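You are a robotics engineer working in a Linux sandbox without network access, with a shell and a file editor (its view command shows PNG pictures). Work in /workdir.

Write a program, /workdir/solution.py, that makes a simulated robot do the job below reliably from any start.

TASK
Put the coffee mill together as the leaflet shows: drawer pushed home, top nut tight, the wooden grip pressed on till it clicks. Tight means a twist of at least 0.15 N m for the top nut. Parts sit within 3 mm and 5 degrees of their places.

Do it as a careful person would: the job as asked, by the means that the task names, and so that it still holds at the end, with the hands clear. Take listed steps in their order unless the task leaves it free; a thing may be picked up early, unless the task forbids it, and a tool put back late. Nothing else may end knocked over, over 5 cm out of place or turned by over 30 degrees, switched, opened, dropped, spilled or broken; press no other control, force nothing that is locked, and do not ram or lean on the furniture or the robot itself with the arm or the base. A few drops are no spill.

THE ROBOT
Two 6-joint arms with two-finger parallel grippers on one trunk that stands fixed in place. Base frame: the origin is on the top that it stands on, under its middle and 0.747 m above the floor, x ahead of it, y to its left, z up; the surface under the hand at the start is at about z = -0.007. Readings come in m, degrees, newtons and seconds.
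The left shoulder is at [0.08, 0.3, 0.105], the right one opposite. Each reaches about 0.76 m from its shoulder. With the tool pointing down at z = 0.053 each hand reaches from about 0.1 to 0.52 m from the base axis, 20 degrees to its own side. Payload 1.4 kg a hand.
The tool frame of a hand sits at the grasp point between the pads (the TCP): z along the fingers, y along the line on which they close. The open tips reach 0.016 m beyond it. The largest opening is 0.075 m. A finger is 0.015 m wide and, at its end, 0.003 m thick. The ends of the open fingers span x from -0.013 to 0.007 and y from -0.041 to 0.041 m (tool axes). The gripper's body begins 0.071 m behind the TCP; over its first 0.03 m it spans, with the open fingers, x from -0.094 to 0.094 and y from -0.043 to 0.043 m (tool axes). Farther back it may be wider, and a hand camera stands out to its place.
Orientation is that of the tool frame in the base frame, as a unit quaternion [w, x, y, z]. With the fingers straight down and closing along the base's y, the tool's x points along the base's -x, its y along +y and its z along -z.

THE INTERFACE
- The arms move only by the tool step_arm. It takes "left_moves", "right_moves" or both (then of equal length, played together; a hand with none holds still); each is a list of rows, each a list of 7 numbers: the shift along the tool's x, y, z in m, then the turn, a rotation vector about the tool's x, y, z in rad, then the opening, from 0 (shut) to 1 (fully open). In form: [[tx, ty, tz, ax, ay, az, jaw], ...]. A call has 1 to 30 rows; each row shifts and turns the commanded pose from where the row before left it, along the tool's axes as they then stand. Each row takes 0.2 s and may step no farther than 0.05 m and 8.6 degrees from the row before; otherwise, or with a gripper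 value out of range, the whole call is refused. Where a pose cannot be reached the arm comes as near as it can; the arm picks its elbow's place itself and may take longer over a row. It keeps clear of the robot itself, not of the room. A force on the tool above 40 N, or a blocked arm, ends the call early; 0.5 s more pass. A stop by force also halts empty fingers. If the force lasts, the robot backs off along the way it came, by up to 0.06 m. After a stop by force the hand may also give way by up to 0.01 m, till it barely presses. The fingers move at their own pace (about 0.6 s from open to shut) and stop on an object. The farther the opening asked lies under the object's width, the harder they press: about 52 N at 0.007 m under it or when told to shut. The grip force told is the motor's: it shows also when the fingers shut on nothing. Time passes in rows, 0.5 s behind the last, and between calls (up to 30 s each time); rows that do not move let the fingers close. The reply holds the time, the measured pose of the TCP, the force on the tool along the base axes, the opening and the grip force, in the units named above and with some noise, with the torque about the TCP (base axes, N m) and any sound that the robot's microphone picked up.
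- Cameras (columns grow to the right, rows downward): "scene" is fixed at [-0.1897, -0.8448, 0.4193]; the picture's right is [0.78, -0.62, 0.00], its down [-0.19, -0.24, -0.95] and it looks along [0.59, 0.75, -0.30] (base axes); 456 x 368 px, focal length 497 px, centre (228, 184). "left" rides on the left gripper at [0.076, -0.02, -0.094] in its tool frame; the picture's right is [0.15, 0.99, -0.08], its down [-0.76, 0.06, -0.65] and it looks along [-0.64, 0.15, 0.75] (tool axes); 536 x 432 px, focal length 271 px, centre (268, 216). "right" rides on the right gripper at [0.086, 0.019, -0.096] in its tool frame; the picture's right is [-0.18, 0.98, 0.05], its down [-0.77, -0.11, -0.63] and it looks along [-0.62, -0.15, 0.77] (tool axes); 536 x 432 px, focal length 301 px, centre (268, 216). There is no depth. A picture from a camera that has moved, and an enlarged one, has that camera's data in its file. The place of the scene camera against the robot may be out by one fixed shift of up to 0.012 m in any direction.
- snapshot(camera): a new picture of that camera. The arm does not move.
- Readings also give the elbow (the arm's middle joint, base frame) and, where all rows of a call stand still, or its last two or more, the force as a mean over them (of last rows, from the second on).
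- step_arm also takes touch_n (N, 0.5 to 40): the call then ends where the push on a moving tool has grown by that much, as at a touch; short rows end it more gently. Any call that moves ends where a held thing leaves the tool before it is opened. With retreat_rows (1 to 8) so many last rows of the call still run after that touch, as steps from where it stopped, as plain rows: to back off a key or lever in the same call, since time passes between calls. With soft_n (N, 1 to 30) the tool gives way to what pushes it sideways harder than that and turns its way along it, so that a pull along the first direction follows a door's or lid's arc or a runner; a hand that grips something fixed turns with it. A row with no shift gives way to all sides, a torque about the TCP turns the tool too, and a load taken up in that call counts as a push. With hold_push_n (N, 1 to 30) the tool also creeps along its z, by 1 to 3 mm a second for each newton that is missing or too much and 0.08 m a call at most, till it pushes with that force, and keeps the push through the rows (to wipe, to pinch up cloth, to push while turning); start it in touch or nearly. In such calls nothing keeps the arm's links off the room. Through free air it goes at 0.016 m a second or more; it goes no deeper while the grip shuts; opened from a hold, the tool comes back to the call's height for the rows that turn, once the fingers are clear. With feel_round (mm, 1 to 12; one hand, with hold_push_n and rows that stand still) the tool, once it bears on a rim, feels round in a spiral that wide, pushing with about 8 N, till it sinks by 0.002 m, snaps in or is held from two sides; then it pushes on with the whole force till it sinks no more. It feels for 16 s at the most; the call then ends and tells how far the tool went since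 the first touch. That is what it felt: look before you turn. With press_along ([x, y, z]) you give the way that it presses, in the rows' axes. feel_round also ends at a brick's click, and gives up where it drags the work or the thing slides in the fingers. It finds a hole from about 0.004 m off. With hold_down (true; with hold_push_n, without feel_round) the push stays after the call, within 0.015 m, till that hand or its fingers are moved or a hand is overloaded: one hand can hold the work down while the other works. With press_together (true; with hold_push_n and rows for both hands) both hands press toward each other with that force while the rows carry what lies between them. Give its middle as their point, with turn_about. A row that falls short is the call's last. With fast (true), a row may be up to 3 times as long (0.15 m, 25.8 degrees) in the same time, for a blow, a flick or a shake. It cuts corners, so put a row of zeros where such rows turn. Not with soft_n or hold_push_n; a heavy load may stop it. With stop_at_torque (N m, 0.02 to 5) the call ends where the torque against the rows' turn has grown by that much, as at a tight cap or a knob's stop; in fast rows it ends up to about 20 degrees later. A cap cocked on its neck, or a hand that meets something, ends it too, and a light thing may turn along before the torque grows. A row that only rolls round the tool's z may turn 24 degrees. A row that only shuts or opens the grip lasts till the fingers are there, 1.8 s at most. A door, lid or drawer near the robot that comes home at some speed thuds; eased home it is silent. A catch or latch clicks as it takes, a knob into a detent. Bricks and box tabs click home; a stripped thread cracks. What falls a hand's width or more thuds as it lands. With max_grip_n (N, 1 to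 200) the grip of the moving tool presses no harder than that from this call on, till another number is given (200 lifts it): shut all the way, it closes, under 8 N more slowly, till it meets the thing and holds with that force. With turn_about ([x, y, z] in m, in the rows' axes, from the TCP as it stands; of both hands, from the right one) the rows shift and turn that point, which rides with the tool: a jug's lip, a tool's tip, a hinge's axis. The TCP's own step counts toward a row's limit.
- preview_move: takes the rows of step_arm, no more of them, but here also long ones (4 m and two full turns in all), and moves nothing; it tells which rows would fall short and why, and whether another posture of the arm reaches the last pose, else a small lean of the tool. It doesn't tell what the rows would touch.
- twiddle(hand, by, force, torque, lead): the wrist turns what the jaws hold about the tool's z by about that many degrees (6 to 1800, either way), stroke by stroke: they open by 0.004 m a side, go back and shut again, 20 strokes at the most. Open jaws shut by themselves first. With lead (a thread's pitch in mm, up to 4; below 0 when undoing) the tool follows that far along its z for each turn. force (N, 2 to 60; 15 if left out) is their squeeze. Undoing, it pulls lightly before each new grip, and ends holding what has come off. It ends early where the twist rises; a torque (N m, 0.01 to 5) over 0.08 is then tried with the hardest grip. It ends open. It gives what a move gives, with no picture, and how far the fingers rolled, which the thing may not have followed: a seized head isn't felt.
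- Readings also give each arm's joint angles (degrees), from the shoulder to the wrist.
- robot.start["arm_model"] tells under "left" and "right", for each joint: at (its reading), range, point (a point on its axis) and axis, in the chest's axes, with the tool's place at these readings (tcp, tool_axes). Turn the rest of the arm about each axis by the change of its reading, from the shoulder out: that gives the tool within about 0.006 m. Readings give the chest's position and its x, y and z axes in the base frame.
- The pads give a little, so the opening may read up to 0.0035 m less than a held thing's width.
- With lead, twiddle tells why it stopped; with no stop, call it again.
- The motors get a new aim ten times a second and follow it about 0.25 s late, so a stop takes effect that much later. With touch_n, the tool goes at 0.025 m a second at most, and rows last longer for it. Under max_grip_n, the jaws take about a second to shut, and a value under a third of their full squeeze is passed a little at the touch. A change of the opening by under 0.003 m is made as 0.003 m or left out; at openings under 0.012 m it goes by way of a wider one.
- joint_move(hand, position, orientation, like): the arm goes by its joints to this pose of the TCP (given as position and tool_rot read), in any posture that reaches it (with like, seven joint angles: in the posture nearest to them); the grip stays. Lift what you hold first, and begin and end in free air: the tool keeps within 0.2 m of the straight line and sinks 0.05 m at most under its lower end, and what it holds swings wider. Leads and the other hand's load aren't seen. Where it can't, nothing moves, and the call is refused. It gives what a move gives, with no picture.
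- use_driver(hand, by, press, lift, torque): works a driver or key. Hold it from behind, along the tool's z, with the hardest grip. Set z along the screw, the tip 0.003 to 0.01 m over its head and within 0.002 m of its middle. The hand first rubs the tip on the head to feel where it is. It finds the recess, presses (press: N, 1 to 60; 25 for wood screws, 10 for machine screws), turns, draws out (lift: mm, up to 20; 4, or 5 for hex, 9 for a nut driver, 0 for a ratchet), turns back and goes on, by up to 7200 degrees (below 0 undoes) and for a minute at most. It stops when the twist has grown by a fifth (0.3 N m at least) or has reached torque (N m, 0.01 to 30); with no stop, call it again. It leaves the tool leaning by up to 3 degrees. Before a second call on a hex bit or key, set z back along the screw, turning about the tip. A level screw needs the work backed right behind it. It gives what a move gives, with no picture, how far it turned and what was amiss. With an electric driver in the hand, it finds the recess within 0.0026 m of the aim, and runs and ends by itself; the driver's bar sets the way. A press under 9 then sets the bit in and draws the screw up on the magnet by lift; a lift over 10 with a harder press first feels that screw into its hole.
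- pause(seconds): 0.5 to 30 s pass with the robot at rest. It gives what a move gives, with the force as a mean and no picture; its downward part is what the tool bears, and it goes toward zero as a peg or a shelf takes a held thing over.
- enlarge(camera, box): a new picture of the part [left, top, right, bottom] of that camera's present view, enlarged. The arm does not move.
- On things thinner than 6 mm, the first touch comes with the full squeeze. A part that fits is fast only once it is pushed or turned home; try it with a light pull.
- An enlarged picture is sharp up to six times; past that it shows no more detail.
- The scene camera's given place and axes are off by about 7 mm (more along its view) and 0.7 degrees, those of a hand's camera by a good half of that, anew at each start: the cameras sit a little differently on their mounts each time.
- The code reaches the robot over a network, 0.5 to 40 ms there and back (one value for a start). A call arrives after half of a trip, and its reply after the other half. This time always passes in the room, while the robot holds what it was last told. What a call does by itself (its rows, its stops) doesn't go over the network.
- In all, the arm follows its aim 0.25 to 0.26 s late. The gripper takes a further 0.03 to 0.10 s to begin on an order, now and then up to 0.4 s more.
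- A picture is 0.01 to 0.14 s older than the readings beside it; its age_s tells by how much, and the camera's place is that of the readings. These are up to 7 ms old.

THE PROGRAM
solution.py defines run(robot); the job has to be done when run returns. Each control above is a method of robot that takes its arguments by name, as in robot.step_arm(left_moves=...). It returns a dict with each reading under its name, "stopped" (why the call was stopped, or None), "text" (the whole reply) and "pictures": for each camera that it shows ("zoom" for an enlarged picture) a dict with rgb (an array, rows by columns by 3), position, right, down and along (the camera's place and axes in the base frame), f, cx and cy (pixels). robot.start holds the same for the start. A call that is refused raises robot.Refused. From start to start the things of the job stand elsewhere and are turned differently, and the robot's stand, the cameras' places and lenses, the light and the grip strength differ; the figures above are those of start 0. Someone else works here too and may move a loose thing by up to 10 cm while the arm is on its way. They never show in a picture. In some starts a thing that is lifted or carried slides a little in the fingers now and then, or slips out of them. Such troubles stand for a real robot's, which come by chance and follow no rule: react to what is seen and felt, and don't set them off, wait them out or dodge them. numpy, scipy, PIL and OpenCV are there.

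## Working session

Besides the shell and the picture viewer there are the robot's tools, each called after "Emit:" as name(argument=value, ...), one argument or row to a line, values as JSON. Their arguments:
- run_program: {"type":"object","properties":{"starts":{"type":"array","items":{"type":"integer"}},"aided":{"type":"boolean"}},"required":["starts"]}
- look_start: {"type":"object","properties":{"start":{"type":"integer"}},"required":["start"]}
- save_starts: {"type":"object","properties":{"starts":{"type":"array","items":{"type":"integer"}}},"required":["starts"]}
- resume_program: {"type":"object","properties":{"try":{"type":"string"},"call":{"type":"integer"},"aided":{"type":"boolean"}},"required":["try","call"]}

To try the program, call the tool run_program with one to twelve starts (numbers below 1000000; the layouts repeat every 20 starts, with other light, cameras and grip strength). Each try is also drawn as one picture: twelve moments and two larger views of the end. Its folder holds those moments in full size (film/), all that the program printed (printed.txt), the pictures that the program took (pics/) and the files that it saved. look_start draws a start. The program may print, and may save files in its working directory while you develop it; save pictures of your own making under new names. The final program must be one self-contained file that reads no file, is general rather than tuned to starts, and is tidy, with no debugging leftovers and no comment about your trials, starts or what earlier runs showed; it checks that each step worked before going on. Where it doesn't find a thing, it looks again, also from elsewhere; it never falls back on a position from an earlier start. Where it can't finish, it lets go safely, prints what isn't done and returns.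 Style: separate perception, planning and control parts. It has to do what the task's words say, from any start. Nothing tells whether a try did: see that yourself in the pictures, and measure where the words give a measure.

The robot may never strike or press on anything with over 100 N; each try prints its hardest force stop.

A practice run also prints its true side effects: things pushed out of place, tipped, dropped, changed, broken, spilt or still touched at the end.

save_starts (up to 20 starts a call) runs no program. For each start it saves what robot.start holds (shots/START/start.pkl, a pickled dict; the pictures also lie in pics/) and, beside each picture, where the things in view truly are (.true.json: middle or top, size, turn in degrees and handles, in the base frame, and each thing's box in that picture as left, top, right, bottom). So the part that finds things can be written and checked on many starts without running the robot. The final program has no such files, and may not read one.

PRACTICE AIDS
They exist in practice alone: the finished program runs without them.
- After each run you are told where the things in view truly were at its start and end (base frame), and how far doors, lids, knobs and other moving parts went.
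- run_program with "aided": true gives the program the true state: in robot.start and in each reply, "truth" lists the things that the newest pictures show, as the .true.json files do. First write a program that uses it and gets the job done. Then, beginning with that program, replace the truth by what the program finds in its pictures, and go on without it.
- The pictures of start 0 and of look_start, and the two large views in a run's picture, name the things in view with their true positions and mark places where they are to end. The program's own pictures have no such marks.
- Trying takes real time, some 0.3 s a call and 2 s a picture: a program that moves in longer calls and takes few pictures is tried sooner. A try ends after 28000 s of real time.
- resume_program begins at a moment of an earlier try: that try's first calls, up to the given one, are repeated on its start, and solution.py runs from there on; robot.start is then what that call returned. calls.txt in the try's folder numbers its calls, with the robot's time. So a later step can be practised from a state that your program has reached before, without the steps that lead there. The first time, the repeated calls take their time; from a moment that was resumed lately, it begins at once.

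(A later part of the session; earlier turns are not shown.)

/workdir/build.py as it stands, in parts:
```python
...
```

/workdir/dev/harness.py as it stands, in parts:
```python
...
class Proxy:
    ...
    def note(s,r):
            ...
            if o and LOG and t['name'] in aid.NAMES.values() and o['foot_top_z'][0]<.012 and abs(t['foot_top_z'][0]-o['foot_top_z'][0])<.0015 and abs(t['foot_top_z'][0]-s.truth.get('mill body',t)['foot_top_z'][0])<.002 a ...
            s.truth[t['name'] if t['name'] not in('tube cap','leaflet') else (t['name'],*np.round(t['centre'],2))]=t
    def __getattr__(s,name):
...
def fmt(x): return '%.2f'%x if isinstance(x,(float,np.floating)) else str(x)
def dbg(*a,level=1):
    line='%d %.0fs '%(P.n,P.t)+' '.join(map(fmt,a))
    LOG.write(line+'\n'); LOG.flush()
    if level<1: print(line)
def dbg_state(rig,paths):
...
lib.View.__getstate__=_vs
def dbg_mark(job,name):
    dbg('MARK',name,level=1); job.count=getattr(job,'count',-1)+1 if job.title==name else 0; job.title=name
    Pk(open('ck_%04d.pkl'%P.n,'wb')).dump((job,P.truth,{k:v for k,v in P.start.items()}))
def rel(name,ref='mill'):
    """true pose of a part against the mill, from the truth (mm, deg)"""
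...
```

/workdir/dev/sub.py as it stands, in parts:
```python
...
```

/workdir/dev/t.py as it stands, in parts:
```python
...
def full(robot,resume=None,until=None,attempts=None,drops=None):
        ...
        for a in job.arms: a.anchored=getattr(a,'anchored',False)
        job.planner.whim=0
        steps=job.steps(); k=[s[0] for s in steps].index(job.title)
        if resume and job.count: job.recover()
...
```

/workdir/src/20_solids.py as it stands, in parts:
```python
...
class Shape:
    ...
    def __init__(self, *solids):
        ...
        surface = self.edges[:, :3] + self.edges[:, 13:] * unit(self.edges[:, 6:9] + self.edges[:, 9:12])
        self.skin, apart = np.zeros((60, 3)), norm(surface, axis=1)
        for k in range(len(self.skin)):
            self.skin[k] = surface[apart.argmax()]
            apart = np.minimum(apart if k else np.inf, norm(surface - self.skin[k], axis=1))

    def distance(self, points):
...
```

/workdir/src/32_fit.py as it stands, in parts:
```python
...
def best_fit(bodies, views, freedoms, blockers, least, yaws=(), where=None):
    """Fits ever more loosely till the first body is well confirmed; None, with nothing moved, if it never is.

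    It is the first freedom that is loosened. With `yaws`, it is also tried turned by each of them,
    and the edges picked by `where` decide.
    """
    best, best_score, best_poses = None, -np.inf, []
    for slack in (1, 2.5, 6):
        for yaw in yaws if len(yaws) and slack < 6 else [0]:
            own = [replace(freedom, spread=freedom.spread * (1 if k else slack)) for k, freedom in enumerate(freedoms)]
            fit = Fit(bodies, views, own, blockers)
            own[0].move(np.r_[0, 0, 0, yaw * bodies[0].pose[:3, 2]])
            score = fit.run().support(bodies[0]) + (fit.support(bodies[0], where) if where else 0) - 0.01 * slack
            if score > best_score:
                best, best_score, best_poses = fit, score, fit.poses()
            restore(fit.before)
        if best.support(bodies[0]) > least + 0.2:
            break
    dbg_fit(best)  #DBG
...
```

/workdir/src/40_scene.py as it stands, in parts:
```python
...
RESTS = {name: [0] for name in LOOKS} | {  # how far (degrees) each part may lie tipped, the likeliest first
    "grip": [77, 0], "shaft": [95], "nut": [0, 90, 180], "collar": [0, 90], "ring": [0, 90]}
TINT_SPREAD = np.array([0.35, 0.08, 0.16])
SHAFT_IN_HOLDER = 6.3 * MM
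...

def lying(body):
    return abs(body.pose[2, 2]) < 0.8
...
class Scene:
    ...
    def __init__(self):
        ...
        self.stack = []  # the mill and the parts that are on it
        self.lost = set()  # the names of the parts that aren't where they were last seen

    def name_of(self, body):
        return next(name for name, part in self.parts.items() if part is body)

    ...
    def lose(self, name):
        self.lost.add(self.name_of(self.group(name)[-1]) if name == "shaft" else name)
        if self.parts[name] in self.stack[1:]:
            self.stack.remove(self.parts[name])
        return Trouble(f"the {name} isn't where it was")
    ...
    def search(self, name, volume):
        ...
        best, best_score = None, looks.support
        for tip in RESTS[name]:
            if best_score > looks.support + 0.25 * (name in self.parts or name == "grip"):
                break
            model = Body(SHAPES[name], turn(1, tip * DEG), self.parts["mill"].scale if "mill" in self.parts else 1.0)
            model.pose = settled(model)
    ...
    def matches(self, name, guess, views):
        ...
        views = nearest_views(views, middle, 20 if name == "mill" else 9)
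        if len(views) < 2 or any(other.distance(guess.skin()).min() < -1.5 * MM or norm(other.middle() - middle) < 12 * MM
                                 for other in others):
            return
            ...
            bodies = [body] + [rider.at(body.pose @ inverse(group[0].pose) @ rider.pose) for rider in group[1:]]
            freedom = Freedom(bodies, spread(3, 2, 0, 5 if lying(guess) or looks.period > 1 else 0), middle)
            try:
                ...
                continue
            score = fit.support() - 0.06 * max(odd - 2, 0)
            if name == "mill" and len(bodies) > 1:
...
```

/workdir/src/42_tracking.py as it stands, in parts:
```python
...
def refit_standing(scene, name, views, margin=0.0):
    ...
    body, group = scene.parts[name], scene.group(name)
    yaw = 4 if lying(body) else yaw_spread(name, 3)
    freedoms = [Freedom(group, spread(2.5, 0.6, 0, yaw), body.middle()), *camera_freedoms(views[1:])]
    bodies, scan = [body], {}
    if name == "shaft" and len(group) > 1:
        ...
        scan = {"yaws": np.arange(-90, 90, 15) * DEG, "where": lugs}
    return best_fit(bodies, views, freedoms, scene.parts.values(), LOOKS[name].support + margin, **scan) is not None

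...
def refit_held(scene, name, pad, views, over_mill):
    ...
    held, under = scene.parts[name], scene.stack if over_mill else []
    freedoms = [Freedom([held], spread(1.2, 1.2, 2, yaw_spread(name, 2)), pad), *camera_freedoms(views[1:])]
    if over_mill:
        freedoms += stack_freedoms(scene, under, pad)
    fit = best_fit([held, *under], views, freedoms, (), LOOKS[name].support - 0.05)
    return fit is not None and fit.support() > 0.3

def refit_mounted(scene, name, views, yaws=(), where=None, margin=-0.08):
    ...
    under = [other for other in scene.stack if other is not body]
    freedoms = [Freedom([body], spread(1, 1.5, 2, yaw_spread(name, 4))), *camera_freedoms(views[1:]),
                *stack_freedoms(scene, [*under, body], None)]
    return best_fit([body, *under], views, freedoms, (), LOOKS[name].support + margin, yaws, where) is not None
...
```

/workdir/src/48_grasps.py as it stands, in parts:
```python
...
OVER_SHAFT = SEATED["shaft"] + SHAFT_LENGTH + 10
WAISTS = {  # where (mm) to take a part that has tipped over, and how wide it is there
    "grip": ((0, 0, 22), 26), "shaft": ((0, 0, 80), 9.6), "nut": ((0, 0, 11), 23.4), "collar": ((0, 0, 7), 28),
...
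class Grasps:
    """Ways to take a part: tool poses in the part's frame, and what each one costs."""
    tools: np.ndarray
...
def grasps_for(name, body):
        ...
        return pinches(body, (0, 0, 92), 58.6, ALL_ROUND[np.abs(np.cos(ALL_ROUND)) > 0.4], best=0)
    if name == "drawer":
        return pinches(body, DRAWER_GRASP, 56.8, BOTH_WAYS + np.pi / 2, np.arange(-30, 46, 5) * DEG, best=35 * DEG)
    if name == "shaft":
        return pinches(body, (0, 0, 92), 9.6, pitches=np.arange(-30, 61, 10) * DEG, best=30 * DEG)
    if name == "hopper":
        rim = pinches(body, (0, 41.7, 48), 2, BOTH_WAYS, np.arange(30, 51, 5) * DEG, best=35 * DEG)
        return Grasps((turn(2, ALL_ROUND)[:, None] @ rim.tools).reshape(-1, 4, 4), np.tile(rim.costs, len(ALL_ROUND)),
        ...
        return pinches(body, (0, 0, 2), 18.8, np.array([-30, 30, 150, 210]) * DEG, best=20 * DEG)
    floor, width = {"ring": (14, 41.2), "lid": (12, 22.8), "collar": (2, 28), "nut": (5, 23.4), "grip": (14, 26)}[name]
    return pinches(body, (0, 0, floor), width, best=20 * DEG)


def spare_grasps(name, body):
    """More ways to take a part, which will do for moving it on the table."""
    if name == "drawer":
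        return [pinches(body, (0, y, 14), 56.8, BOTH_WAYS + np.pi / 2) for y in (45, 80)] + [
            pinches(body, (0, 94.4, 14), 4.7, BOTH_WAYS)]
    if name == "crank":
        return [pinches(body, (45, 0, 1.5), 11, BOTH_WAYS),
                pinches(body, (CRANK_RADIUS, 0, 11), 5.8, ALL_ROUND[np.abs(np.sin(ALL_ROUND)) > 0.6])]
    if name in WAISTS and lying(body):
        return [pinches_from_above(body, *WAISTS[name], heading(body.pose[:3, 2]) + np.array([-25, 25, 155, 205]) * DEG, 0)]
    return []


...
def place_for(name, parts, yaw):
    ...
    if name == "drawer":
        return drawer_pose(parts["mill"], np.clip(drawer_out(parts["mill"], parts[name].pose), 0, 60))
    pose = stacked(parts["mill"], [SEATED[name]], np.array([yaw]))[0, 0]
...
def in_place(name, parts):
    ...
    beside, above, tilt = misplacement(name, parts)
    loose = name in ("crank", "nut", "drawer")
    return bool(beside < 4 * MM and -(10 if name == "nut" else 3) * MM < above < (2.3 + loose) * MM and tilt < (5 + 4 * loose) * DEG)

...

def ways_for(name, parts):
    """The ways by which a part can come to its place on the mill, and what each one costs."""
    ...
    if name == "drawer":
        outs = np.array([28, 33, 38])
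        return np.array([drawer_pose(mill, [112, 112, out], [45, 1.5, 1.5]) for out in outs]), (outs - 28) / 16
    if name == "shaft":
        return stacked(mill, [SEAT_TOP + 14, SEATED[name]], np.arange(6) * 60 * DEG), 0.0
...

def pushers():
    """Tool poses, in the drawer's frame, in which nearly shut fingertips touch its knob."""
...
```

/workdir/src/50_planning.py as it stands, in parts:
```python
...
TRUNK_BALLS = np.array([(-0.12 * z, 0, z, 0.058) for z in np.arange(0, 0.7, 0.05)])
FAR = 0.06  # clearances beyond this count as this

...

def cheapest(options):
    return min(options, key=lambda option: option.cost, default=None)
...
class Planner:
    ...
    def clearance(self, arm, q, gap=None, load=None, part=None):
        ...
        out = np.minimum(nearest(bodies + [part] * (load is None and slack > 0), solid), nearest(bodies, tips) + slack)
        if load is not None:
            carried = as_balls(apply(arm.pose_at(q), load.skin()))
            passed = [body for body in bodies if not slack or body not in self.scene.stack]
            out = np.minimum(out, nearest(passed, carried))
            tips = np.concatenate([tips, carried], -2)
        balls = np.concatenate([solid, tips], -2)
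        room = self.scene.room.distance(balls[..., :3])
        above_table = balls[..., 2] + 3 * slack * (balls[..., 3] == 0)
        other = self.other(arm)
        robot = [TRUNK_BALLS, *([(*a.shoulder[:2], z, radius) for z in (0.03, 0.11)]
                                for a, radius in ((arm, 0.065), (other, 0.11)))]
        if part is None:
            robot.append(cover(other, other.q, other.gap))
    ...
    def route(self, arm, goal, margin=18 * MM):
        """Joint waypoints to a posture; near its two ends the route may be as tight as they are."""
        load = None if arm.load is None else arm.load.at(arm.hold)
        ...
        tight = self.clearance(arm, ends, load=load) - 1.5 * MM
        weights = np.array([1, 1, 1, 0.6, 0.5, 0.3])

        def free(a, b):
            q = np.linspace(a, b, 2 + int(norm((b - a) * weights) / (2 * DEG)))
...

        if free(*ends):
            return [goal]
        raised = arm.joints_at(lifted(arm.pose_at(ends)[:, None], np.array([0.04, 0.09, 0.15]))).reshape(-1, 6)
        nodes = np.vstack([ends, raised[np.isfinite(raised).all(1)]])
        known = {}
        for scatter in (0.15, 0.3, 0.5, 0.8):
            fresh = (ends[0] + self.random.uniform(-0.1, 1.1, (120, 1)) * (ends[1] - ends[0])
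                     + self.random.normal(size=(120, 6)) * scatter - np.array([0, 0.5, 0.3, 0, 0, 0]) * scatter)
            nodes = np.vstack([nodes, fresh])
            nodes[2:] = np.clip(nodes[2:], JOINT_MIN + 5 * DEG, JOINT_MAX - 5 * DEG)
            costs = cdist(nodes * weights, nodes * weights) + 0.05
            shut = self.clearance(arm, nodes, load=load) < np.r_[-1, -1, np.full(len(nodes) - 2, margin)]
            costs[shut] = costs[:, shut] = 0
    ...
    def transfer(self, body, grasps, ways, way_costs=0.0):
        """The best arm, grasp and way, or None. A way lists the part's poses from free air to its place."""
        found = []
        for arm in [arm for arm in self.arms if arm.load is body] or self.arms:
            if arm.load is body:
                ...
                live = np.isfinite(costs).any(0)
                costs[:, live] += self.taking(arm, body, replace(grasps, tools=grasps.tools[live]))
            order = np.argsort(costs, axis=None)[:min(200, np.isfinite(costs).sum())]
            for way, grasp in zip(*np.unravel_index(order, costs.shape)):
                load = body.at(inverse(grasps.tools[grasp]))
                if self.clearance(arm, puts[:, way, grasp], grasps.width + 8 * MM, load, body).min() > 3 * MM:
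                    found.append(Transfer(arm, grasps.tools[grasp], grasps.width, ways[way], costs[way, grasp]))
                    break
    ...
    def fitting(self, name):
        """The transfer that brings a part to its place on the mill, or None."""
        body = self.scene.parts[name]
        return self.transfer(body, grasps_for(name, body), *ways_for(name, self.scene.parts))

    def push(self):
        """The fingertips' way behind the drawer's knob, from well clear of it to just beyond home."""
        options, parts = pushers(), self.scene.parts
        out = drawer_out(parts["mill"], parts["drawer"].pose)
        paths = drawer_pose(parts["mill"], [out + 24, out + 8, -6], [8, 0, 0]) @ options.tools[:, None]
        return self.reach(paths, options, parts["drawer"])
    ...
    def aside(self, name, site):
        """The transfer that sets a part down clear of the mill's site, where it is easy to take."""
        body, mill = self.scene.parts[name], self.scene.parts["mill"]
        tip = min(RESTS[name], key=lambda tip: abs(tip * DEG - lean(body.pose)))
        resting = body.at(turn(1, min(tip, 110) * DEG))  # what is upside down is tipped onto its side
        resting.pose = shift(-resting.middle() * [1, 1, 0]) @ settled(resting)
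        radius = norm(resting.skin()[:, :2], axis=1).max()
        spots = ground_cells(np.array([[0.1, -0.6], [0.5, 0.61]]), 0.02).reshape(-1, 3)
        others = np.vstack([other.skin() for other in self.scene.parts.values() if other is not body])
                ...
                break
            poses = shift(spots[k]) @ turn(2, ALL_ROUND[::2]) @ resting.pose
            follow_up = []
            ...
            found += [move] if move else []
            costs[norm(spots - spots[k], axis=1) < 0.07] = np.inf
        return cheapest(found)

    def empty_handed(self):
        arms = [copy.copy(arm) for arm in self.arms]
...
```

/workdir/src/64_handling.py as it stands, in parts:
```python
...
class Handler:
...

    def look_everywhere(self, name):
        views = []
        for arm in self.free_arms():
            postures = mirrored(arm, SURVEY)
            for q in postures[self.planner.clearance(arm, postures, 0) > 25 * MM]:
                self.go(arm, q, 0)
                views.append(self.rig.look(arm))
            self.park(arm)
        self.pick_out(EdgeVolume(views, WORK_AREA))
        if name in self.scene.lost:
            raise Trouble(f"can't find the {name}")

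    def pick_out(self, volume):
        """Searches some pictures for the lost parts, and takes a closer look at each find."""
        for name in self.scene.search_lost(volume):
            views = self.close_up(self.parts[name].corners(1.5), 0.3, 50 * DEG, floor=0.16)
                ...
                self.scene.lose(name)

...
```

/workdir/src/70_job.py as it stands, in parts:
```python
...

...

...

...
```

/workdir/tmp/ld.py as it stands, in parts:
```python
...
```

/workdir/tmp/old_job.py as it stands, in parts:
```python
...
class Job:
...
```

```bash
cd /workdir && cat > tmp/e.py <<'EOF'
from sub import sub
# skin
sub('src/20_solids.py','''        self.skin, apart = np.zeros((60, 3)), norm(surface, axis=1)
        for k in range(len(self.skin)):
            self.skin[k] = surface[apart.argmax()]
            apart = np.minimum(apart if k else np.inf, norm(surface - self.skin[k], axis=1))
''','''        skin = [surface[norm(surface, axis=1).argmax()]]
        while (gaps := cdist(surface, skin).min(1)).max() > 15 * MM or len(skin) < 60:
            skin.append(surface[gaps.argmax()])
        self.skin = np.array(skin)
''')
# best_fit
sub('src/32_fit.py','''    """Fits ever more loosely till the first body is well confirmed; None, with nothing moved, if it never is.

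    It is the first freedom that is loosened. With `yaws`, it is also tried turned by each of them,
    and the edges picked by `where` decide.
    """
    best, best_score, best_poses = None, -np.inf, []
    for slack in (1, 2.5, 6):
        for yaw in yaws if len(yaws) and slack < 6 else [0]:
            own = [replace(freedom, spread=freedom.spread * (1 if k else slack)) for k, freedom in enumerate(freedoms)]
''','''    """Fits ever more loosely till the bodies are well confirmed; None, with nothing moved, if the first one never is.

    It is the first freedom that is loosened and, for several bodies, the second. With `yaws`, the first is also
    tried turned by each of them, and the edges picked by `where` decide.
    """
    best, best_score, best_poses = None, -np.inf, []
    for slacks in [(1, 1), (2.5, 1), (6, 1)] + [(1, 5)] * (len(bodies) > 1):
        for yaw in yaws if len(yaws) and max(slacks) < 5 else [0]:
            own = [replace(freedom, spread=freedom.spread * slack)
                   for freedom, slack in zip(freedoms, itertools.chain(slacks, itertools.repeat(1)))]
''')
sub('src/32_fit.py','''            score = fit.run().support(bodies[0]) + (fit.support(bodies[0], where) if where else 0) - 0.01 * slack
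''','''            score = fit.run().support() + fit.support(bodies[0]) + 2 * fit.support(bodies[0], where) - 0.03 * max(slacks)
''')
sub('src/32_fit.py','''        if best.support(bodies[0]) > least + 0.2:
''','''        if best.support(bodies[0]) > least + 0.2 and best.support() > 0.5:
''')
sub('src/42_tracking.py','''    yaw = 4 if lying(body) else yaw_spread(name, 3)
    freedoms = [Freedom(group, spread(2.5, 0.6, 0, yaw), body.middle()), *camera_freedoms(views[1:])]
''','''    doubt = spread(2.5, 0.6, 0, 4 if lying(body) else yaw_spread(name, 3))
    freedoms = [Freedom(group, doubt + spread(0, 1, 3, 0) * (name in scene.fallen), body.middle())]
''')
sub('src/42_tracking.py','''    return best_fit(bodies, views, freedoms, scene.parts.values()''','''    freedoms += camera_freedoms(views[1:])
    return best_fit(bodies, views, freedoms, scene.parts.values()''')
sub('src/42_tracking.py','''pad), *camera_freedoms(views[1:])]
    if over_mill:
        freedoms += stack_freedoms(scene, under, pad)
    fit = best_fit([held, *under], views, freedoms, (),''','''pad)]
    if over_mill:
        freedoms += stack_freedoms(scene, under, pad)
    fit = best_fit([held, *under], views, freedoms + camera_freedoms(views[1:]), (),''')
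sub('src/42_tracking.py','''yaw_spread(name, 4))), *camera_freedoms(views[1:]),
                *stack_freedoms(scene, [*under, body], None)]''','''yaw_spread(name, 4))), *stack_freedoms(scene, [*under, body], None),
                *camera_freedoms(views[1:])]''')
# scene
sub('src/40_scene.py','''"collar": [0, 90], "ring": [0, 90]}
''','''"collar": [0, 90], "ring": [0, 90, 180], "hopper": [0, 80]}
LEANS = {name: [18, 36, 58] for name in LOOKS} | {  # and how far when it has fallen against something
    "drawer": [17, -17, 34, -34], "crank": [15, -15, 30, -30], "shaft": [79, 111, 62, 128], "grip": [100]}
''')
sub('src/40_scene.py','''def lying(body):''','''def tipped(degrees, axis=0):
    """A part's attitude when it has tipped about its own x (0) or y (1) axis."""
    return turn(axis, degrees * DEG)


def lying(body):''')
sub('src/40_scene.py','''last seen

    def name_of''','''last seen
        self.fallen = set()  # and of those that may not rest flat on the table

    def name_of''')
sub('src/40_scene.py','''        self.lost.add(self.name_of(self.group(name)[-1]) if name == "shaft" else name)
''','''        self.lost.add(self.name_of(self.group(name)[-1]) if name == "shaft" else name)
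        self.fallen |= self.lost - {"mill", "holder"}
''')
sub('src/40_scene.py','''        for tip in RESTS[name]:
            if best_score > looks.support + 0.25 * (name in self.parts or name == "grip"):
                break
            model = Body(SHAPES[name], turn(1, tip * DEG), self.parts''','''        leans = itertools.product(LEANS[name] * (name in self.fallen), (0, 1) if name in ("drawer", "crank") else (0,))
        for tip, axis in [*itertools.product(RESTS[name], (0,)), *leans]:
            if best_score > looks.support + 0.2 * (name in self.parts or name == "grip"):
                break
            model = Body(SHAPES[name], turn(axis, tip * DEG), self.parts''')
sub('src/40_scene.py','''def tipped(degrees, axis=0):
    """A part's attitude when it has tipped about its own x (0) or y (1) axis."""
    return turn(axis, degrees * DEG)


''','')
sub('src/40_scene.py','''        if len(views) < 2 or any(other.distance(guess.skin()).min() < -1.5 * MM or norm(other.middle() - middle) < 12 * MM
                                 for other in others):''','''        fallen = name in self.fallen
        if len(views) < 2 or any(other.distance(guess.skin()).min() < -(1.5 + 5 * fallen) * MM
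                                 or norm(other.middle() - middle) < 12 * MM for other in others):''')
sub('src/40_scene.py','''spread(3, 2, 0, 5 if lying(guess) or looks.period > 1 else 0), middle)''','''spread(3, 2, 4 * fallen, 5 * (lying(guess) or looks.period > 1)), middle)''')
sub('src/40_scene.py','''            score = fit.support() - 0.06''','''            score = fit.support(body if name == "holder" else None) - 0.06''')
# grasps
sub('src/48_grasps.py','''BOTH_WAYS + np.pi / 2, np.arange(-30, 46, 5) * DEG, best=35 * DEG)''','''[-np.pi / 2], np.arange(20, 46, 5) * DEG, best=35 * DEG)''')
sub('src/48_grasps.py','''np.arange(30, 51, 5) * DEG, best=35''','''np.arange(30, 61, 5) * DEG, best=35''')
sub('src/48_grasps.py','''    floor, width = {"ring": (14, 41.2), "lid": (12, 22.8), "collar": (2, 28), "nut": (5, 23.4), "grip": (14, 26)}[name]
    return pinches(body, (0, 0, floor), width, best=20 * DEG)
''','''    return pinches(body, *GIRTHS[name], best=20 * DEG)
''')
sub('src/48_grasps.py','''WAISTS = {  # where (mm) to take a part that has tipped over, and how wide it is there''','''GIRTHS = {  # how far down (mm) to take a round part, and how wide it is there
    "ring": ((0, 0, 14), 41.2), "lid": ((0, 0, 12), 22.8), "collar": ((0, 0, 2), 28), "nut": ((0, 0, 5), 23.4),
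    "grip": ((0, 0, 14), 26)}
WAISTS = {  # the same for a part that has tipped over''')
sub('src/48_grasps.py','''        return [pinches(body, (0, y, 14), 56.8, BOTH_WAYS + np.pi / 2) for y in (45, 80)] + [
            pinches(body, (0, 94.4, 14), 4.7, BOTH_WAYS)]
    if name == "crank":
        return [pinches(body, (45, 0, 1.5), 11, BOTH_WAYS),
                pinches(body, (CRANK_RADIUS, 0, 11), 5.8, ALL_ROUND[np.abs(np.sin(ALL_ROUND)) > 0.6])]
    if name in WAISTS and lying(body):
        return [pinches_from_above(body, *WAISTS[name], heading(body.pose[:3, 2]) + np.array([-25, 25, 155, 205]) * DEG, 0)]
    return []
''','''        return [pinches(body, (0, y, 14), 56.8, BOTH_WAYS + np.pi / 2, pitches) for y in (12, 45, 80)] + [
            pinches(body, (0, 94.4, 14), 4.7, BOTH_WAYS)]
    if name == "crank":
        return [pinches(body, (45, 0, 1.5), 11, BOTH_WAYS, pitches),
                pinches(body, (CRANK_RADIUS, 0, 11), 5.8, ALL_ROUND[np.abs(np.sin(ALL_ROUND)) > 0.6], pitches)]
    if name == "hopper" and lying(body):
        return [pinches_from_above(body, (0, 0, 10), 67.4, along + BOTH_WAYS, 0)]
    if name in WAISTS and lying(body):
        return [pinches_from_above(body, *WAISTS[name], along + np.array([-25, 25, 155, 205]) * DEG, 0)]
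    return [pinches(body, *GIRTHS[name], np.arange(0, 360, 7.5) * DEG, pitches)] if name in GIRTHS else []
''')
sub('src/48_grasps.py','''moving it on the table."""
''','''moving it on the table."""
    pitches, along = np.arange(-50, 51, 5) * DEG, heading(body.pose[:3, 2])
''')
sub('src/48_grasps.py','''parts[name].pose), 0, 60))''','''parts[name].pose), 0, 85))''')
sub('src/48_grasps.py','''    loose = name in ("crank", "nut", "drawer")
''','''    if name == "drawer":
        return bool(beside < 5 * MM and above < 4 * MM and tilt < 17 * DEG)
    loose = name in ("crank", "nut")
''')
sub('src/48_grasps.py','''        outs = np.array([28, 33, 38])
        return np.array([drawer_pose(mill, [112, 112, out], [45, 1.5, 1.5]) for out in outs]), (outs - 28) / 16
''','''        return drawer_pose(mill, [[112, 112, 28]], [45, 1.5, 1.5])
''')
s=open('src/48_grasps.py').read(); a=s.index('def ways_for'); b=s.index('def pushers')
s=s[:a]+s[a:b].replace(', 0.0\n','\n').replace(', and what each one costs','')+s[b:]; open('src/48_grasps.py','w').write(s)
sub('src/50_planning.py','*ways_for(name, self.scene.parts))','ways_for(name, self.scene.parts))')
# planner
sub('src/50_planning.py','''FAR = 0.06''','''FOOT_BALLS = np.array([(0, 0, 0, 0.065), *((0, y, -0.075, 0.065) for y in (-0.06, 0, 0.06))])  # from an arm's shoulder
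FAR = 0.06''')
sub('src/50_planning.py','''        robot = [TRUNK_BALLS, *([(*a.shoulder[:2], z, radius) for z in (0.03, 0.11)]
                                for a, radius in ((arm, 0.065), (other, 0.11)))]
''','''        robot = [TRUNK_BALLS, FOOT_BALLS + [*arm.shoulder, 0], FOOT_BALLS + [*other.shoulder, 0.02]]
''')
sub('src/50_planning.py','''        room = self.scene.room.distance(balls[..., :3])
''','''        room = self.scene.room.distance(balls[..., :3]) + slack * min(self.whim, 2)
''')
sub('src/50_planning.py','''        """Joint waypoints to a posture; near its two ends the route may be as tight as they are."""''','''        """Joint waypoints to a posture, which keep a load level. Near its ends the route may be as tight as they are."""''')
sub('src/50_planning.py','''        if free(*ends):
            return [goal]
''','''        def sway(q):
            return np.zeros(q.shape[:-1]) if load is None else off_level(arm.pose_at(q), arm.pose_at(ends))[1]

        if sway(ends.mean(0)) < 8 * DEG and free(*ends):
            return [goal]
''')
sub('src/50_planning.py','''        for scatter in (0.15, 0.3, 0.5, 0.8):
''','''        for scatter, most_sway in zip((0.15, 0.3, 0.5, 0.8), np.array([12, 17, 28, 180]) * DEG):
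''')
sub('src/50_planning.py','''            nodes = np.vstack([nodes, fresh])
''','''            if load is not None:
                level = arm.joints_at(levelled(arm.pose_at(fresh), arm.pose_at(ends)))
                fresh = np.where(np.isfinite(level).all(1, keepdims=True), level, fresh)
            nodes = np.vstack([nodes, fresh])
''')
sub('src/50_planning.py','''            costs = cdist(nodes * weights, nodes * weights) + 0.05
''','''            sways = np.maximum(sway((nodes + nodes[:, None]) / 2), np.maximum.outer(sway(nodes), sway(nodes)))
            costs = (cdist(nodes * weights, nodes * weights) + 0.05 + 8 * sways ** 2) * (sways < most_sway)
''')
sub('src/50_planning.py','''def cheapest(options):''','''def off_level(tools, ends):
    """For each tool pose, the nearest of the verticals (tool axes) between those of two poses, and the angle to it."""
    verticals = unit(np.linspace(*ends[:, 2, :3], 12))
    cosines = tools[..., 2, :3] @ verticals.T
    return verticals[cosines.argmax(-1)], np.arccos(cosines.max(-1).clip(-1, 1))


def levelled(tools, ends):
    """Tool poses, turned till what the tool holds is as level as it is between two other poses."""
    frames = np.array([aligned(np.eye(4), vertical) for vertical in off_level(tools, ends)[0]])
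    return np.array([aligned(pose, UP) for pose in tools @ frames]) @ inverse(frames)


def cheapest(options):''')
s=open('src/50_planning.py').read(); a=s.index('        body, mill = self.scene.parts[name], self.scene.parts["mill"]\n        tip = min'); b=s.index('        spots = ground_cells(np.array([[0.1')
s=s[:a]+'''        body = self.scene.parts[name]
        tip = min(RESTS[name], key=lambda tip: abs(tip * DEG - lean(body.pose)))
        models = [body.at(turn(0, some * DEG)) for some in sorted({min(tip, 110), RESTS[name][0]})]
        rests = np.array([shift(-model.middle() * [1, 1, 0]) @ settled(model) for model in models])
        radius = max(norm(body.at(rest).skin()[:, :2], axis=1).max() for rest in rests)
'''+s[b:]
a=s.index('            poses = shift(spots[k]) @'); b=s.index('            costs[norm(spots - spots[k]')
s=s[:a]+'''            poses = shift(spots[k]) @ turn(2, ALL_ROUND[::2]) @ rests[:, None]
            ways = lifted(poses.reshape(-1, 1, 4, 4), np.array([30 * MM, 0]))
            way_costs = costs[k] + np.concatenate([self.follow_up(name, some, site) for some in poses])
            found += filter(None, (self.transfer(body, grasps, ways, way_costs + 0.7 * min(rank, 1))
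                                   for rank, grasps in enumerate([grasps_for(name, body), *spare_grasps(name, body)])))
'''+s[b:]
a=s.index('    def empty_handed(self):')
s=s[:a]+'''    def follow_up(self, name, poses, site):
        """What it will cost to fit a part from each of some poses all round, if need be after turning it once more."""
        parts, arms, costs = self.scene.parts, [copy.copy(arm) for arm in self.arms], []
        for arm in arms:
            arm.load = None
        for pose in poses[:1] if name in ROUND and lean(poses[0]) < 5 * DEG else poses:
            with supposing(parts["mill"], "pose", site), supposing(parts[name], "pose", pose), supposing(self, "arms", arms):
                costs.append(getattr(self.fitting(name), "cost", 12))
        turns = np.abs(wrap(heading(poses[:, :3, 0]) - heading(poses[:, None, :3, 0])))
        return (costs + 3 * (turns > 0) + turns).min(1)
'''
open('src/50_planning.py','w').write(s)
sub('src/50_planning.py','''where it is easy to take."""
        body = self''','''where it is easy to take.

        What has tipped over is stood up if one grasp will do; what is upside down is first tipped onto its side.
        """
        body = self''')
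sub('src/50_planning.py','''        out = drawer_out(parts["mill"], parts["drawer"].pose)
        paths = drawer_pose(parts["mill"], [out + 24, out + 8, -6], [8, 0, 0])''','''        out, up = drawer_out(parts["mill"], parts["drawer"].pose), misplacement("drawer", parts)[1] / MM
        paths = drawer_pose(parts["mill"], [out + 24, out + 8, -6], [8, up, 0])''')
# job
s=open('src/70_job.py').read(); a=s.index('        transfer = self.planner.fitting(name)\n        if transfer is None or'); b=s.index('    # The drawer\n')
s=s[:a]+'''        for _ in range(3):
            transfer = self.planner.fitting(name)
            if transfer and (transfer.cost < EASY_ENOUGH or len(self.scene.group(name)) > 1):
                return transfer
            move = self.planner.aside(name, self.parts["mill"].pose)
            if move is None or transfer and transfer.cost < move.cost:
                return planned(transfer)
            self.carry(name, move)
        return planned(self.planner.fitting(name))

'''+s[b:]; open('src/70_job.py','w').write(s)
sub('src/70_job.py','''        arm, deepest = transfer.arm, drawer_out(mill, transfer.stations[-1]) + 7
''','''        arm = transfer.arm
''')
sub('src/70_job.py','''        for out in (70, deepest):
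''','''        for out in (70, 34, 30):
''')
sub('src/70_job.py','''                raise Trouble("the drawer is stuck")
''','''                raise Trouble("the drawer is stuck")
            if self.drawer_out() < DRAWER_BALANCE:
                break
''')
sub('src/70_job.py','''YAW_SEARCH = {''','''DRAWER_BALANCE = 38.5  # mm; a drawer that is let go farther out tips down
YAW_SEARCH = {''')
sub('src/70_job.py','''[self.drawer_out() + 8, 0, -2]) @ push.grasp''','''[self.drawer_out() + 8, 0, -2], [misplacement("drawer", self.parts)[1] / MM, 0, 0]) @ push.grasp''')
sub('src/70_job.py','''        for offset in (0, 0, 1, -1, 2, -2) if name in YAW_SEARCH else (0, 0, 0, 0):''','''        for count, offset in enumerate((0, 0, 1, -1, 2, -2) if name in YAW_SEARCH else (0, 0, 0, 0)):''')
sub('src/70_job.py','''[1] < LET_GO[name] * MM:''','''[1] < np.interp(count, (0, 2), LET_GO[name]) * MM:''')
sub('src/70_job.py','''LET_GO = {name: 2.6 for name in SEATED} | {"ring": 5, "nut": 2}  # from how high (mm) a part drops home by itself''','''LET_GO = {name: (2.6, 6.5) for name in SEATED} | {  # from how high (mm) a part is left to drop home: at first, and at last
    "ring": (5, 6), "nut": (2, 2.5)}''')
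sub('src/70_job.py','''                if count in (3, 6):
                    self.scene.lost |= set(self.loose_parts())
                if self.scene.lost:
                    self.find_lost()
''','''                if self.scene.lost:
                    self.find_lost()
                elif count in (3, 6):
                    self.review()
''')
sub('src/64_handling.py','''    def look_everywhere(self, name):
        views = []
''','''    def look_everywhere(self, name):
        self.pick_out(self.overview())
        if name in self.scene.lost:
            raise Trouble(f"can't find the {name}")

    def review(self):
        """Looks whether the loose parts are still where they were, and notes where those are that have gone."""
        scene, volume = self.scene, self.overview()
        for name in self.loose_parts():
            before = [(thing, thing.pose) for thing in (*self.parts.values(), *volume.views)]
            views = nearest_views(volume.views, self.parts[name].middle(), 6)
            if len(views) > 1 and not refit_standing(scene, name, views):
                scene.lose(name)
            restore(before)
        self.pick_out(volume)
        scene.lost.clear()

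    def overview(self):
        views = []
''')
sub('src/64_handling.py','''        self.pick_out(EdgeVolume(views, WORK_AREA))
        if name in self.scene.lost:
            raise Trouble(f"can't find the {name}")

    def pick_out''','''        return EdgeVolume(views, WORK_AREA)

    def pick_out''')
sub('src/64_handling.py','''        for name in self.scene.search_lost(volume):
''','''        dbg_mark(self, volume)  #DBG
        for name in self.scene.search_lost(volume):
''')
sub('src/64_handling.py','''        self.rig.withdraw(arm)
        self.confirm(arm, name)
''','''        if not lying(body):
            self.scene.fallen.discard(name)
        self.rig.withdraw(arm)
        self.confirm(arm, name)
''')
sub('dev/harness.py','''def dbg_mark(job,name):
''','''def dbg_mark(job,name):
    if not isinstance(name,str):
        job.volume=name; Pk(open('vol_%04d.pkl'%P.n,'wb')).dump((job,P.truth,{})); del job.volume; return
''')
sub('dev/harness.py','''            s.truth[t['name'] if''','''            elif o and LOG and t['name'] in aid.NAMES.values() and t['name'] not in BUSY and o['foot_top_z'][0]<.012 and (norm(np.subtract(t['centre'],o['centre']))>.0025 or abs(wrap(t['yaw']-o['yaw'],360))>4): dbg('NUDGED',t['name'],'%.0fmm %.0fdeg'%(norm(np.subtract(t['centre'],o['centre']))/MM,wrap(t['yaw']-o['yaw'],360)))
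            s.truth[t['name'] if''')
sub('dev/harness.py','''def dbg(*a,level=1):
''','''BUSY=[]
def dbg(*a,level=1):
    if a[0]=='take': BUSY[:]=[aid.NAMES[a[1]]]
''')
sub('dev/t.py','''        job.planner.whim=0
''','''        job.planner.whim=0; job.scene.fallen=getattr(job.scene,'fallen',job.scene.lost-{'mill','holder'})
''')
sub('sm',"""        elif k=='TEXT' and 'stopped' not in l: out.append('{%s}'%' '.join(w[3:]))""","""        elif k=='NUDGED': out.append('<%s %s>'%(w[0],' '.join(w[4:])))
        elif k=='TEXT' and 'stopped' not in l: out.append('{%s}'%' '.join(w[3:])[-70:])""")
sub('tmp/ld.py',"""def load(run,call):
    job,truth,start=H.Un(open('/workdir/runs/%s/ck_%04d.pkl'%(run.replace('_','_start'),call),'rb')).load()
""","""def load(run,call,kind='ck'):
    job,truth,start=H.Un(open('/workdir/runs/%s/%s_%04d.pkl'%(run.replace('_','_start'),kind,call),'rb')).load()
    job.scene.fallen=getattr(job.scene,'fallen',set()); job.planner.whim=getattr(job.planner,'whim',0)
""")
EOF
./py tmp/e.py && python3 build.py && ./py tmp/a6.py; cat tmp/p3.py; cat par
```

```text
3 [ 0.  0.  0.  0.  0.  0.  0.  0. 18. 30. 35. 32. 22.  6.  6.  5.  4.  3.  2.  1.  0.] [60. 60. 38. 32. 36. 38. 41. 41. 39. 60. 60. 60. 60. 60. 60. 60. 60. 60. 60. 60. 60.]
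4 [ 0.  1.  2.  2.  3.  3.  3.  3. 17. 27. 31. 29. 21. 10. 10.  8.  7.  5.  3.  2.  0.  0.  0.  0.  0.  0.  0.  0.] [60. 39. 48. 60. 60. 60. 60. 60. 60. 60. 60. 60. 60. 60. 60. 60. 60. 60. 60. 60. 60. 60. 60. 60. 60. 60. 60. 60.]
3 [ 0.  2.  4.  6.  8. 10. 13. 13. 26. 34. 36. 30. 17.  0.  0.  0.  0.  0.  0.  0.  0.] [60. 60. 60. 60. 60. 60. 60. 60. 60. 60. 60. 60. 60. 60. 60. 60. 60. 60. 60. 60. 60.]
101 {'mill': 101, 'hopper': 60, 'lid': 60, 'drawer': 60, 'crank': 60, 'collar': 60, 'holder': 60, 'shaft': 60, 'grip': 60, 'nut': 60, 'ring': 60}
[ 587.1 -238.1   -0. ] 1.7510089736692198
[23.5]
[ 2.8  0.7 -1.7 -2.  -4.2 -4.2 -4.2 -4.2] [35. 45. 40. 45. 50. 50. 50. 50.] [  74.6 -105.4   74.6 -120.4 -150.4 -105.4 -120.4 -165.4] [ 0.6 -0.7  0.6 -0.7 -0.8 -0.8 -0.8 -0.8]
from dl import *
import os
VERB=int(os.environ.get('V',0))
class A(Arm):
    def __init__(s,side,cal):
        s.side=side; s.calibration=cal; s.play=np.zeros(6); s.gap=s.opening=0; s.load=None; s._q=SURVEY[-1]*[SIDES[side],1,1,1,SIDES[side],SIDES[side]]
    q=property(lambda s:s._q)
def scene(n):
    S=harness.Un(open(f'tmp/sc_{n}.pkl','rb')).load(); V=load(n)[0]
    arms=[A(v.side,v.calibration) for v in V[:2]]; return S,arms,Planner(S,arms)
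def why(S,arms,pl,n):
    b=S.parts[n]; g=grasps_for(n,b); T=b.pose@g.tools; T=np.stack([T,lifted(T,hover_height(b,T))]); gap=opening_for(g.width)
    print('WHY',n,b.middle()/MM,'yaw',heading(b.pose[:3,0])/DEG)
    for arm in arms:
        q=arm.joints_at(T); c=posture_cost(q); ks=np.flatnonzero(np.isfinite(c)); print(' ',arm.side,len(ks),'reachable; best room',np.nanmax(joint_room(q).min(0))/DEG)
        if len(ks):
            cl=np.array([pl.clearance(arm,x[ks],gap,part=b) for x in q])
            for k in ks[np.argsort(-cl.min(0))[:4]]:
                d={m:min(nearest([o],arm_balls(arm,q[:,k])).min(),nearest([o],finger_balls(arm,q[:,k],gap)).min() if o is not b else 1) for m,o in S.parts.items()}
                B=arm_balls(arm,q[:,k]); d['room']=(S.room.distance(B[...,:3])-B[...,3]).min(); F=finger_balls(arm,q[:,k],gap); d['roomF']=S.room.distance(F[...,:3]).min()
                print('    pitch %.0f'%(np.arcsin(-T[0,k][2,0])/DEG),'c %.1f'%c[k],cl[:,list(ks).index(k)]/MM,{m:round(v/MM) for m,v in d.items() if v<.008},(q[0,k]/DEG).round())
def play(S,arms,pl):
    out=[]; parts=S.parts
    def do(n,m,tag=''):
        if m is None: out.append('%s%s:NONE!!'%(tag,n)); VERB and why(S,arms,pl,n); return
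        T=m.stations[-1]@m.grasp
        out.append('%s%s:%s%.1f'%(tag,n[:3],m.arm.side[0].upper(),m.cost))
        if VERB: print('  ',n,m.arm.side,'cost %.1f'%m.cost,m.stations[-1][:3,3]/MM,'yaw %.0f'%(heading(m.stations[-1][:3,0])/DEG),'pitch %.0f'%(np.arcsin(-T[2,0])/DEG),(m.arm.joints_at(parts[n].pose@m.grasp)/DEG).round(),(m.arm.joints_at(T)/DEG).round())
        parts[n].pose=m.stations[-1]
    fixed={'holder','shaft'}
    for _ in range(9):
        site,way=pl.site(fixed)
        if way:
            m=pl.aside(way[0],site); do(way[0],m,'>')
            if m is None: fixed.add(way[0])
        elif not np.allclose(site,parts['mill'].pose):
            m=pl.mill_move(site); do('mill',m,'>')
            if m is None: break
        else: break
    out.append('@%.0f,%.0f,%.0f'%(*parts['mill'].pose[:2,3]*100,heading(parts['mill'].pose[:3,0])/DEG))
    for n in 'drawer shaft ring hopper lid collar crank nut grip'.split():
        m=pl.fitting(n)
        if (m is None or m.cost>4.5) and n!='shaft':
            r=pl.aside(n,parts['mill'].pose)
            if m is None or r and r.cost<m.cost: do(n,r,'>'); m=pl.fitting(n)
        do(n,m)
        if m is None: parts[n].pose=ways_for(n,parts)[0][0,-1]
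        S.stack.append(parts[n])
        x={'drawer':pl.push,'nut':pl.nut_work,'grip':pl.clamp}.get(n)
        if x:
            w=x(); out.append('(NONE!!)' if w is None else '(%s%.1f)'%(w.arm.side[0],w.cost))
            if n=='nut' and w: parts['crank'].pose=shift(parts['crank'].pose[:3,3])@turn(2,w.azimuth+10*DEG); out[-1]+='%.0f'%(w.azimuth/DEG)
    return ' '.join(out)
if __name__=='__main__':
  for n in map(int,sys.argv[1:]):
    t=time.time()
    try: print(n,play(*scene(n)),'%.0fs'%(time.time()-t),flush=True)
    except Trouble as e: print(n,e)
#!/bin/bash
# par script : runs it on layouts 0-9 and 10-19 side by side
export OMP_NUM_THREADS=1 OPENBLAS_NUM_THREADS=1
./py $1 $(seq 0 9) > tmp/o0 2>&1 & ./py $1 $(seq 10 19) > tmp/o1 2>&1; wait; cat tmp/o0 tmp/o1
```

```bash
cd /workdir && cat > tmp/e.py <<'EOF'
from sub import sub
sub('src/50_planning.py','''def off_level(tools, ends):
    """For each tool pose, the nearest of the verticals (tool axes) between those of two poses, and the angle to it."""
    verticals = unit(np.linspace(*ends[:, 2, :3], 12))
    cosines = tools[..., 2, :3] @ verticals.T
    return verticals[cosines.argmax(-1)], np.arccos(cosines.max(-1).clip(-1, 1))


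def levelled(tools, ends):
    """Tool poses, turned till what the tool holds is as level as it is between two other poses."""
    frames = np.array([aligned(np.eye(4), vertical) for vertical in off_level(tools, ends)[0]])
    return np.array([aligned(pose, UP) for pose in tools @ frames]) @ inverse(frames)
''','''def levelled(q, verticals):
    """The postures with the tool turned on the spot till given directions (tool axes) point up, where that is in reach."""
    tools = tool_pose(q)
    axes = np.cross(unit(verticals), tools[:, 2, :3])
    angles = np.arctan2(norm(axes, axis=1), (unit(verticals) * tools[:, 2, :3]).sum(1))
    tools[:, :3, :3] @= Rotation.from_rotvec(unit(axes) * angles[:, None]).as_matrix()
    level = joints_for(tools)
    return np.where(np.isfinite(level).all(1, keepdims=True), level, q)


def forced_sway(starts, ends):
    """How far the joints' limits make a load tip halfway between two postures."""
    verticals = tool_pose(starts)[:, 2, :3] + tool_pose(ends)[:, 2, :3]
    return np.maximum(5 * DEG - joint_room(levelled((starts + ends) / 2, verticals)), 0)
''')
sub('src/50_planning.py','''        def sway(q):
            return np.zeros(q.shape[:-1]) if load is None else off_level(arm.pose_at(q), arm.pose_at(ends))[1]
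''','''        def sway(q):
            return np.arccos((tool_pose(q)[..., 2, :3] @ verticals[::7].T).max(-1).clip(-1, 1)) * (load is not None)
''')
sub('src/50_planning.py','''        weights = np.array([1, 1, 1, 0.6, 0.5, 0.3])
''','''        weights = np.array([1, 1, 1, 0.6, 0.5, 0.3])
        verticals = unit(np.linspace(*tool_pose(ends)[:, 2, :3], 120))
''')
s=open('src/50_planning.py').read(); a=s.index('            fresh = (ends[0] + self'); b=s.index('            nodes[2:] = np.clip')
s=s[:a]+'''            fresh = (ends[0] + np.linspace(-0.1, 1.1, len(verticals))[:, None] * (ends[1] - ends[0])
                     + self.random.normal([0, -0.5, -0.3, 0, 0, 0], size=(len(verticals), 6)) * scatter)
            nodes = np.vstack([nodes, fresh if load is None or most_sway > 1 else levelled(fresh, verticals)])
'''+s[b:]; open('src/50_planning.py','w').write(s)
sub('src/50_planning.py','''tools=grasps.tools[live]))
''','''tools=grasps.tools[live]))
                way, grasp = np.nonzero(np.isfinite(costs))
                takes = arm.joints_at(lifted(body.pose @ grasps.tools, 30 * MM))
                if len(way):
                    costs[way, grasp] += (1 + weight) * forced_sway(takes[grasp], puts[0, way, grasp]) / (40 * DEG)
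''')
sub('src/50_planning.py','''from free air to its place."""
        found = []
''','''from free air to its place."""
        found, weight = [], WEIGHTS.get(self.scene.name_of(body), 0)
''')
sub('tmp/p3.py','''        m=pl.fitting(n)
        if (m is None or m.cost>4.5) and n!='shaft':
            r=pl.aside(n,parts['mill'].pose)
            if m is None or r and r.cost<m.cost: do(n,r,'>'); m=pl.fitting(n)
''','''        m=pl.fitting(n)
        for _ in range(3):
          if (m is None or m.cost>4) and n!='shaft':
            r=pl.aside(n,parts['mill'].pose)
            if r and (m is None or r.cost<m.cost): do(n,r,'>'); m=pl.fitting(n)
            else: break
''')
sub('tmp/p3.py','ways_for(n,parts)[0][0,-1]','ways_for(n,parts)[0,-1]')
EOF
./py tmp/e.py && python3 build.py && ./py tmp/a6.py | head -3 | cut -c1-150; ./par tmp/p3.py
```

```text
3 [ 0.  0.  0.  0.  0.  1.  1.  1. 18. 30. 34. 30. 18.  0.  0.  0.  0.  0.  0.  0.  0.] [60. 60. 60. 60. 60. 60. 60. 60. 60. 60. 60. 60. 60. 60. 60. 6
3 [ 0.  1.  1.  2.  2.  3.  4.  4. 21. 32. 36. 32. 19.  2.  2.  2.  1.  1.  1.  0.  0.] [60. 60. 60. 60. 60. 60. 60. 60. 60. 60. 60. 60. 60. 60. 60. 6
3 [ 0.  1.  1.  2.  2.  3.  3.  3. 18. 29. 32. 28. 17.  0.  0.  0.  0.  0.  0.  0.  0.] [60. 60. 34. 36. 39. 39. 42. 42. 60. 60. 60. 60. 60. 60. 60. 6
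0 >rin:L0.9 >mil:R0.7 @30,0,-120 >dra:L2.2 dra:L0.0 (l1.4) sha:R0.0 rin:R3.1 hop:L0.0 lid:L0.3 col:R0.3 cra:R0.8 nut:R0.3 (r1.2)94 gri:R0.2 (r0.2) 8s
1 >grip:NONE!! >cra:R2.9 >mil:R0.7 @33,-4,-15 dra:R0.4 (r1.6) sha:R0.0 rin:R1.9 hop:L0.2 lid:L0.8 col:R3.3 cra:R0.3 nut:R0.3 (r1.1)93 gri:L1.5 (l0.0) 15s
2 >dra:L2.8 >mil:R0.5 @30,-2,-60 dra:R0.0 (r1.7) sha:R0.0 rin:R2.5 hop:L0.0 lid:L0.3 col:L0.3 cra:R0.3 nut:R0.3 (r0.8)93 gri:R1.6 (r0.0) 8s
3 >lid:R1.9 >col:L1.2 >mil:L0.8 @30,0,-120 >dra:L1.4 dra:L0.2 (l1.4) sha:R0.0 rin:R2.8 hop:L0.1 lid:L0.3 col:L0.3 cra:R0.3 nut:R0.3 (r1.3)94 gri:R0.6 (r0.2) 9s
4 >dra:L1.8 >mil:R0.5 @27,-3,-60 dra:R0.6 (r1.4) sha:R0.0 rin:R2.5 hop:L0.1 lid:L0.9 col:R0.3 cra:R0.3 nut:R0.3 (r0.8)98 gri:R1.3 (r0.1) 6s
5 >mil:R0.8 @29,-2,-120 >dra:L2.8 dra:L0.0 (l1.6) sha:R0.3 rin:R2.2 hop:L0.0 lid:L0.3 col:R0.3 cra:R0.3 nut:R0.3 (r0.9)91 gri:L3.0 (l0.3) 4s
6 >dra:R5.3 >mil:R0.7 @26,3,180 dra:L1.5 (l1.5) sha:R0.0 rin:R2.9 hop:L0.0 lid:L0.3 col:R0.3 cra:R0.3 nut:R0.3 (l0.8)-86 gri:R2.7 (r0.5) 6s
7 >grip:NONE!! >dra:R4.0 >mil:L1.2 @26,4,-15 dra:R0.0 (r1.6) sha:R0.4 rin:L2.2 hop:L0.0 lid:L0.6 col:R1.8 cra:R0.5 nut:L0.3 (r1.2)102 gri:L1.3 (NONE!!) 14s
8 >lid:R1.7 >dra:R4.3 >mil:R0.3 @26,-3,0 dra:R0.0 (r1.5) sha:R0.0 rin:R2.7 hop:L0.0 lid:R0.3 col:R0.2 cra:R0.3 nut:R0.3 (r0.7)95 gri:R1.0 (l0.7) 5s
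9 >cra:R2.4 >mil:L0.5 @32,0,-60 >dra:L5.4 dra:R0.6 (r1.6) sha:R0.0 rin:R2.8 hop:L0.2 lid:L0.3 col:R0.3 cra:R0.3 nut:R0.3 (l1.5)-86 gri:R2.2 (r0.2) 7s
10 >rin:R0.6 >dra:L4.1 >mil:L0.5 @26,3,0 dra:R1.6 (r1.5) sha:R0.0 rin:R3.1 hop:L0.0 lid:R0.5 col:R0.3 cra:R0.3 nut:R0.3 (l0.8)-87 gri:R1.5 (r0.5) 14s
11 >mil:R2.9 @29,0,-60 >dra:L4.8 dra:R2.2 (r1.6) sha:R0.2 rin:R2.4 hop:L0.0 lid:L0.3 col:R0.3 cra:R1.8 nut:R0.3 (r1.0)102 gri:R3.2 (r0.0) 5s
12 >col:R2.3 >dra:L3.1 >mil:R0.5 @30,-2,-120 dra:L0.2 (l1.5) sha:R0.0 rin:R2.4 hop:L0.2 lid:L0.3 col:L0.3 cra:R0.3 nut:R0.3 (r1.2)93 gri:R2.1 (l0.0) 11s
13 >dra:L2.6 >mil:R0.9 @30,0,-60 dra:R0.5 (r1.5) sha:R0.0 rin:R2.6 hop:L0.0 lid:L0.3 col:R0.3 cra:R0.4 nut:R0.3 (r1.2)94 gri:R2.0 (r0.1) 6s
14 >nut:L1.0 >mil:L0.6 @29,2,-120 dra:L0.2 (l1.6) sha:R0.0 >rin:R2.7 rin:R2.1 hop:L1.5 lid:L0.3 col:R0.3 cra:R0.3 nut:L0.3 (l1.1)-81 gri:R0.2 (r0.4) 19s
15 >lid:L2.0 >mil:R0.5 @33,0,-165 >dra:R2.8 dra:L0.2 (l1.4) sha:R0.0 rin:R3.4 hop:L0.2 lid:L0.3 col:L0.3 >cra:R2.1 cra:R0.3 nut:R0.3 (r1.4)97 grip:NONE!! (l0.0) 14s
16 >grip:NONE!! >nut:L1.2 >rin:R2.0 >dra:R5.5 >hop:L2.0 >hop:L1.9 >hop:L1.9 >hop:L1.9 >hop:L1.9 @37,20,83 >dra:R13.3 >dra:R12.4 >dra:R12.4 drawer:NONE!! (NONE!!) sha:L0.2 rin:L3.0 hop:L0.0 lid:L0.3 col:L1.7 >cra:R1.1 cra:L0.3 nut:L0.3 (l3.3)-86 gri:L2.0 (l0.0) 28s
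17 >rin:L1.4 >dra:R3.5 >mil:L0.5 @29,0,-60 dra:R0.3 (r1.4) sha:R0.0 >rin:R3.8 rin:R2.2 hop:L0.1 lid:L0.3 col:R0.4 cra:R0.9 nut:R0.3 (r1.0)101 gri:R0.5 (r0.0) 54s
18 >grip:NONE!! >dra:R4.6 >mil:R2.3 @26,3,180 dra:L0.9 (l1.6) sha:R0.0 >rin:R3.0 rin:R1.7 hop:L0.4 lid:L0.3 col:R0.8 cra:R0.3 nut:R0.3 (l0.7)-86 gri:R0.7 (r0.5) 42s
19 >cra:L2.1 >dra:R6.4 >mil:L0.8 @29,2,-120 dra:L1.4 (l1.4) sha:R0.0 rin:R2.2 hop:L0.0 lid:L0.3 >col:R2.2 col:R0.3 cra:R0.3 nut:R0.4 (l1.1)-91 gri:R0.3 (r0.3) 8s
```

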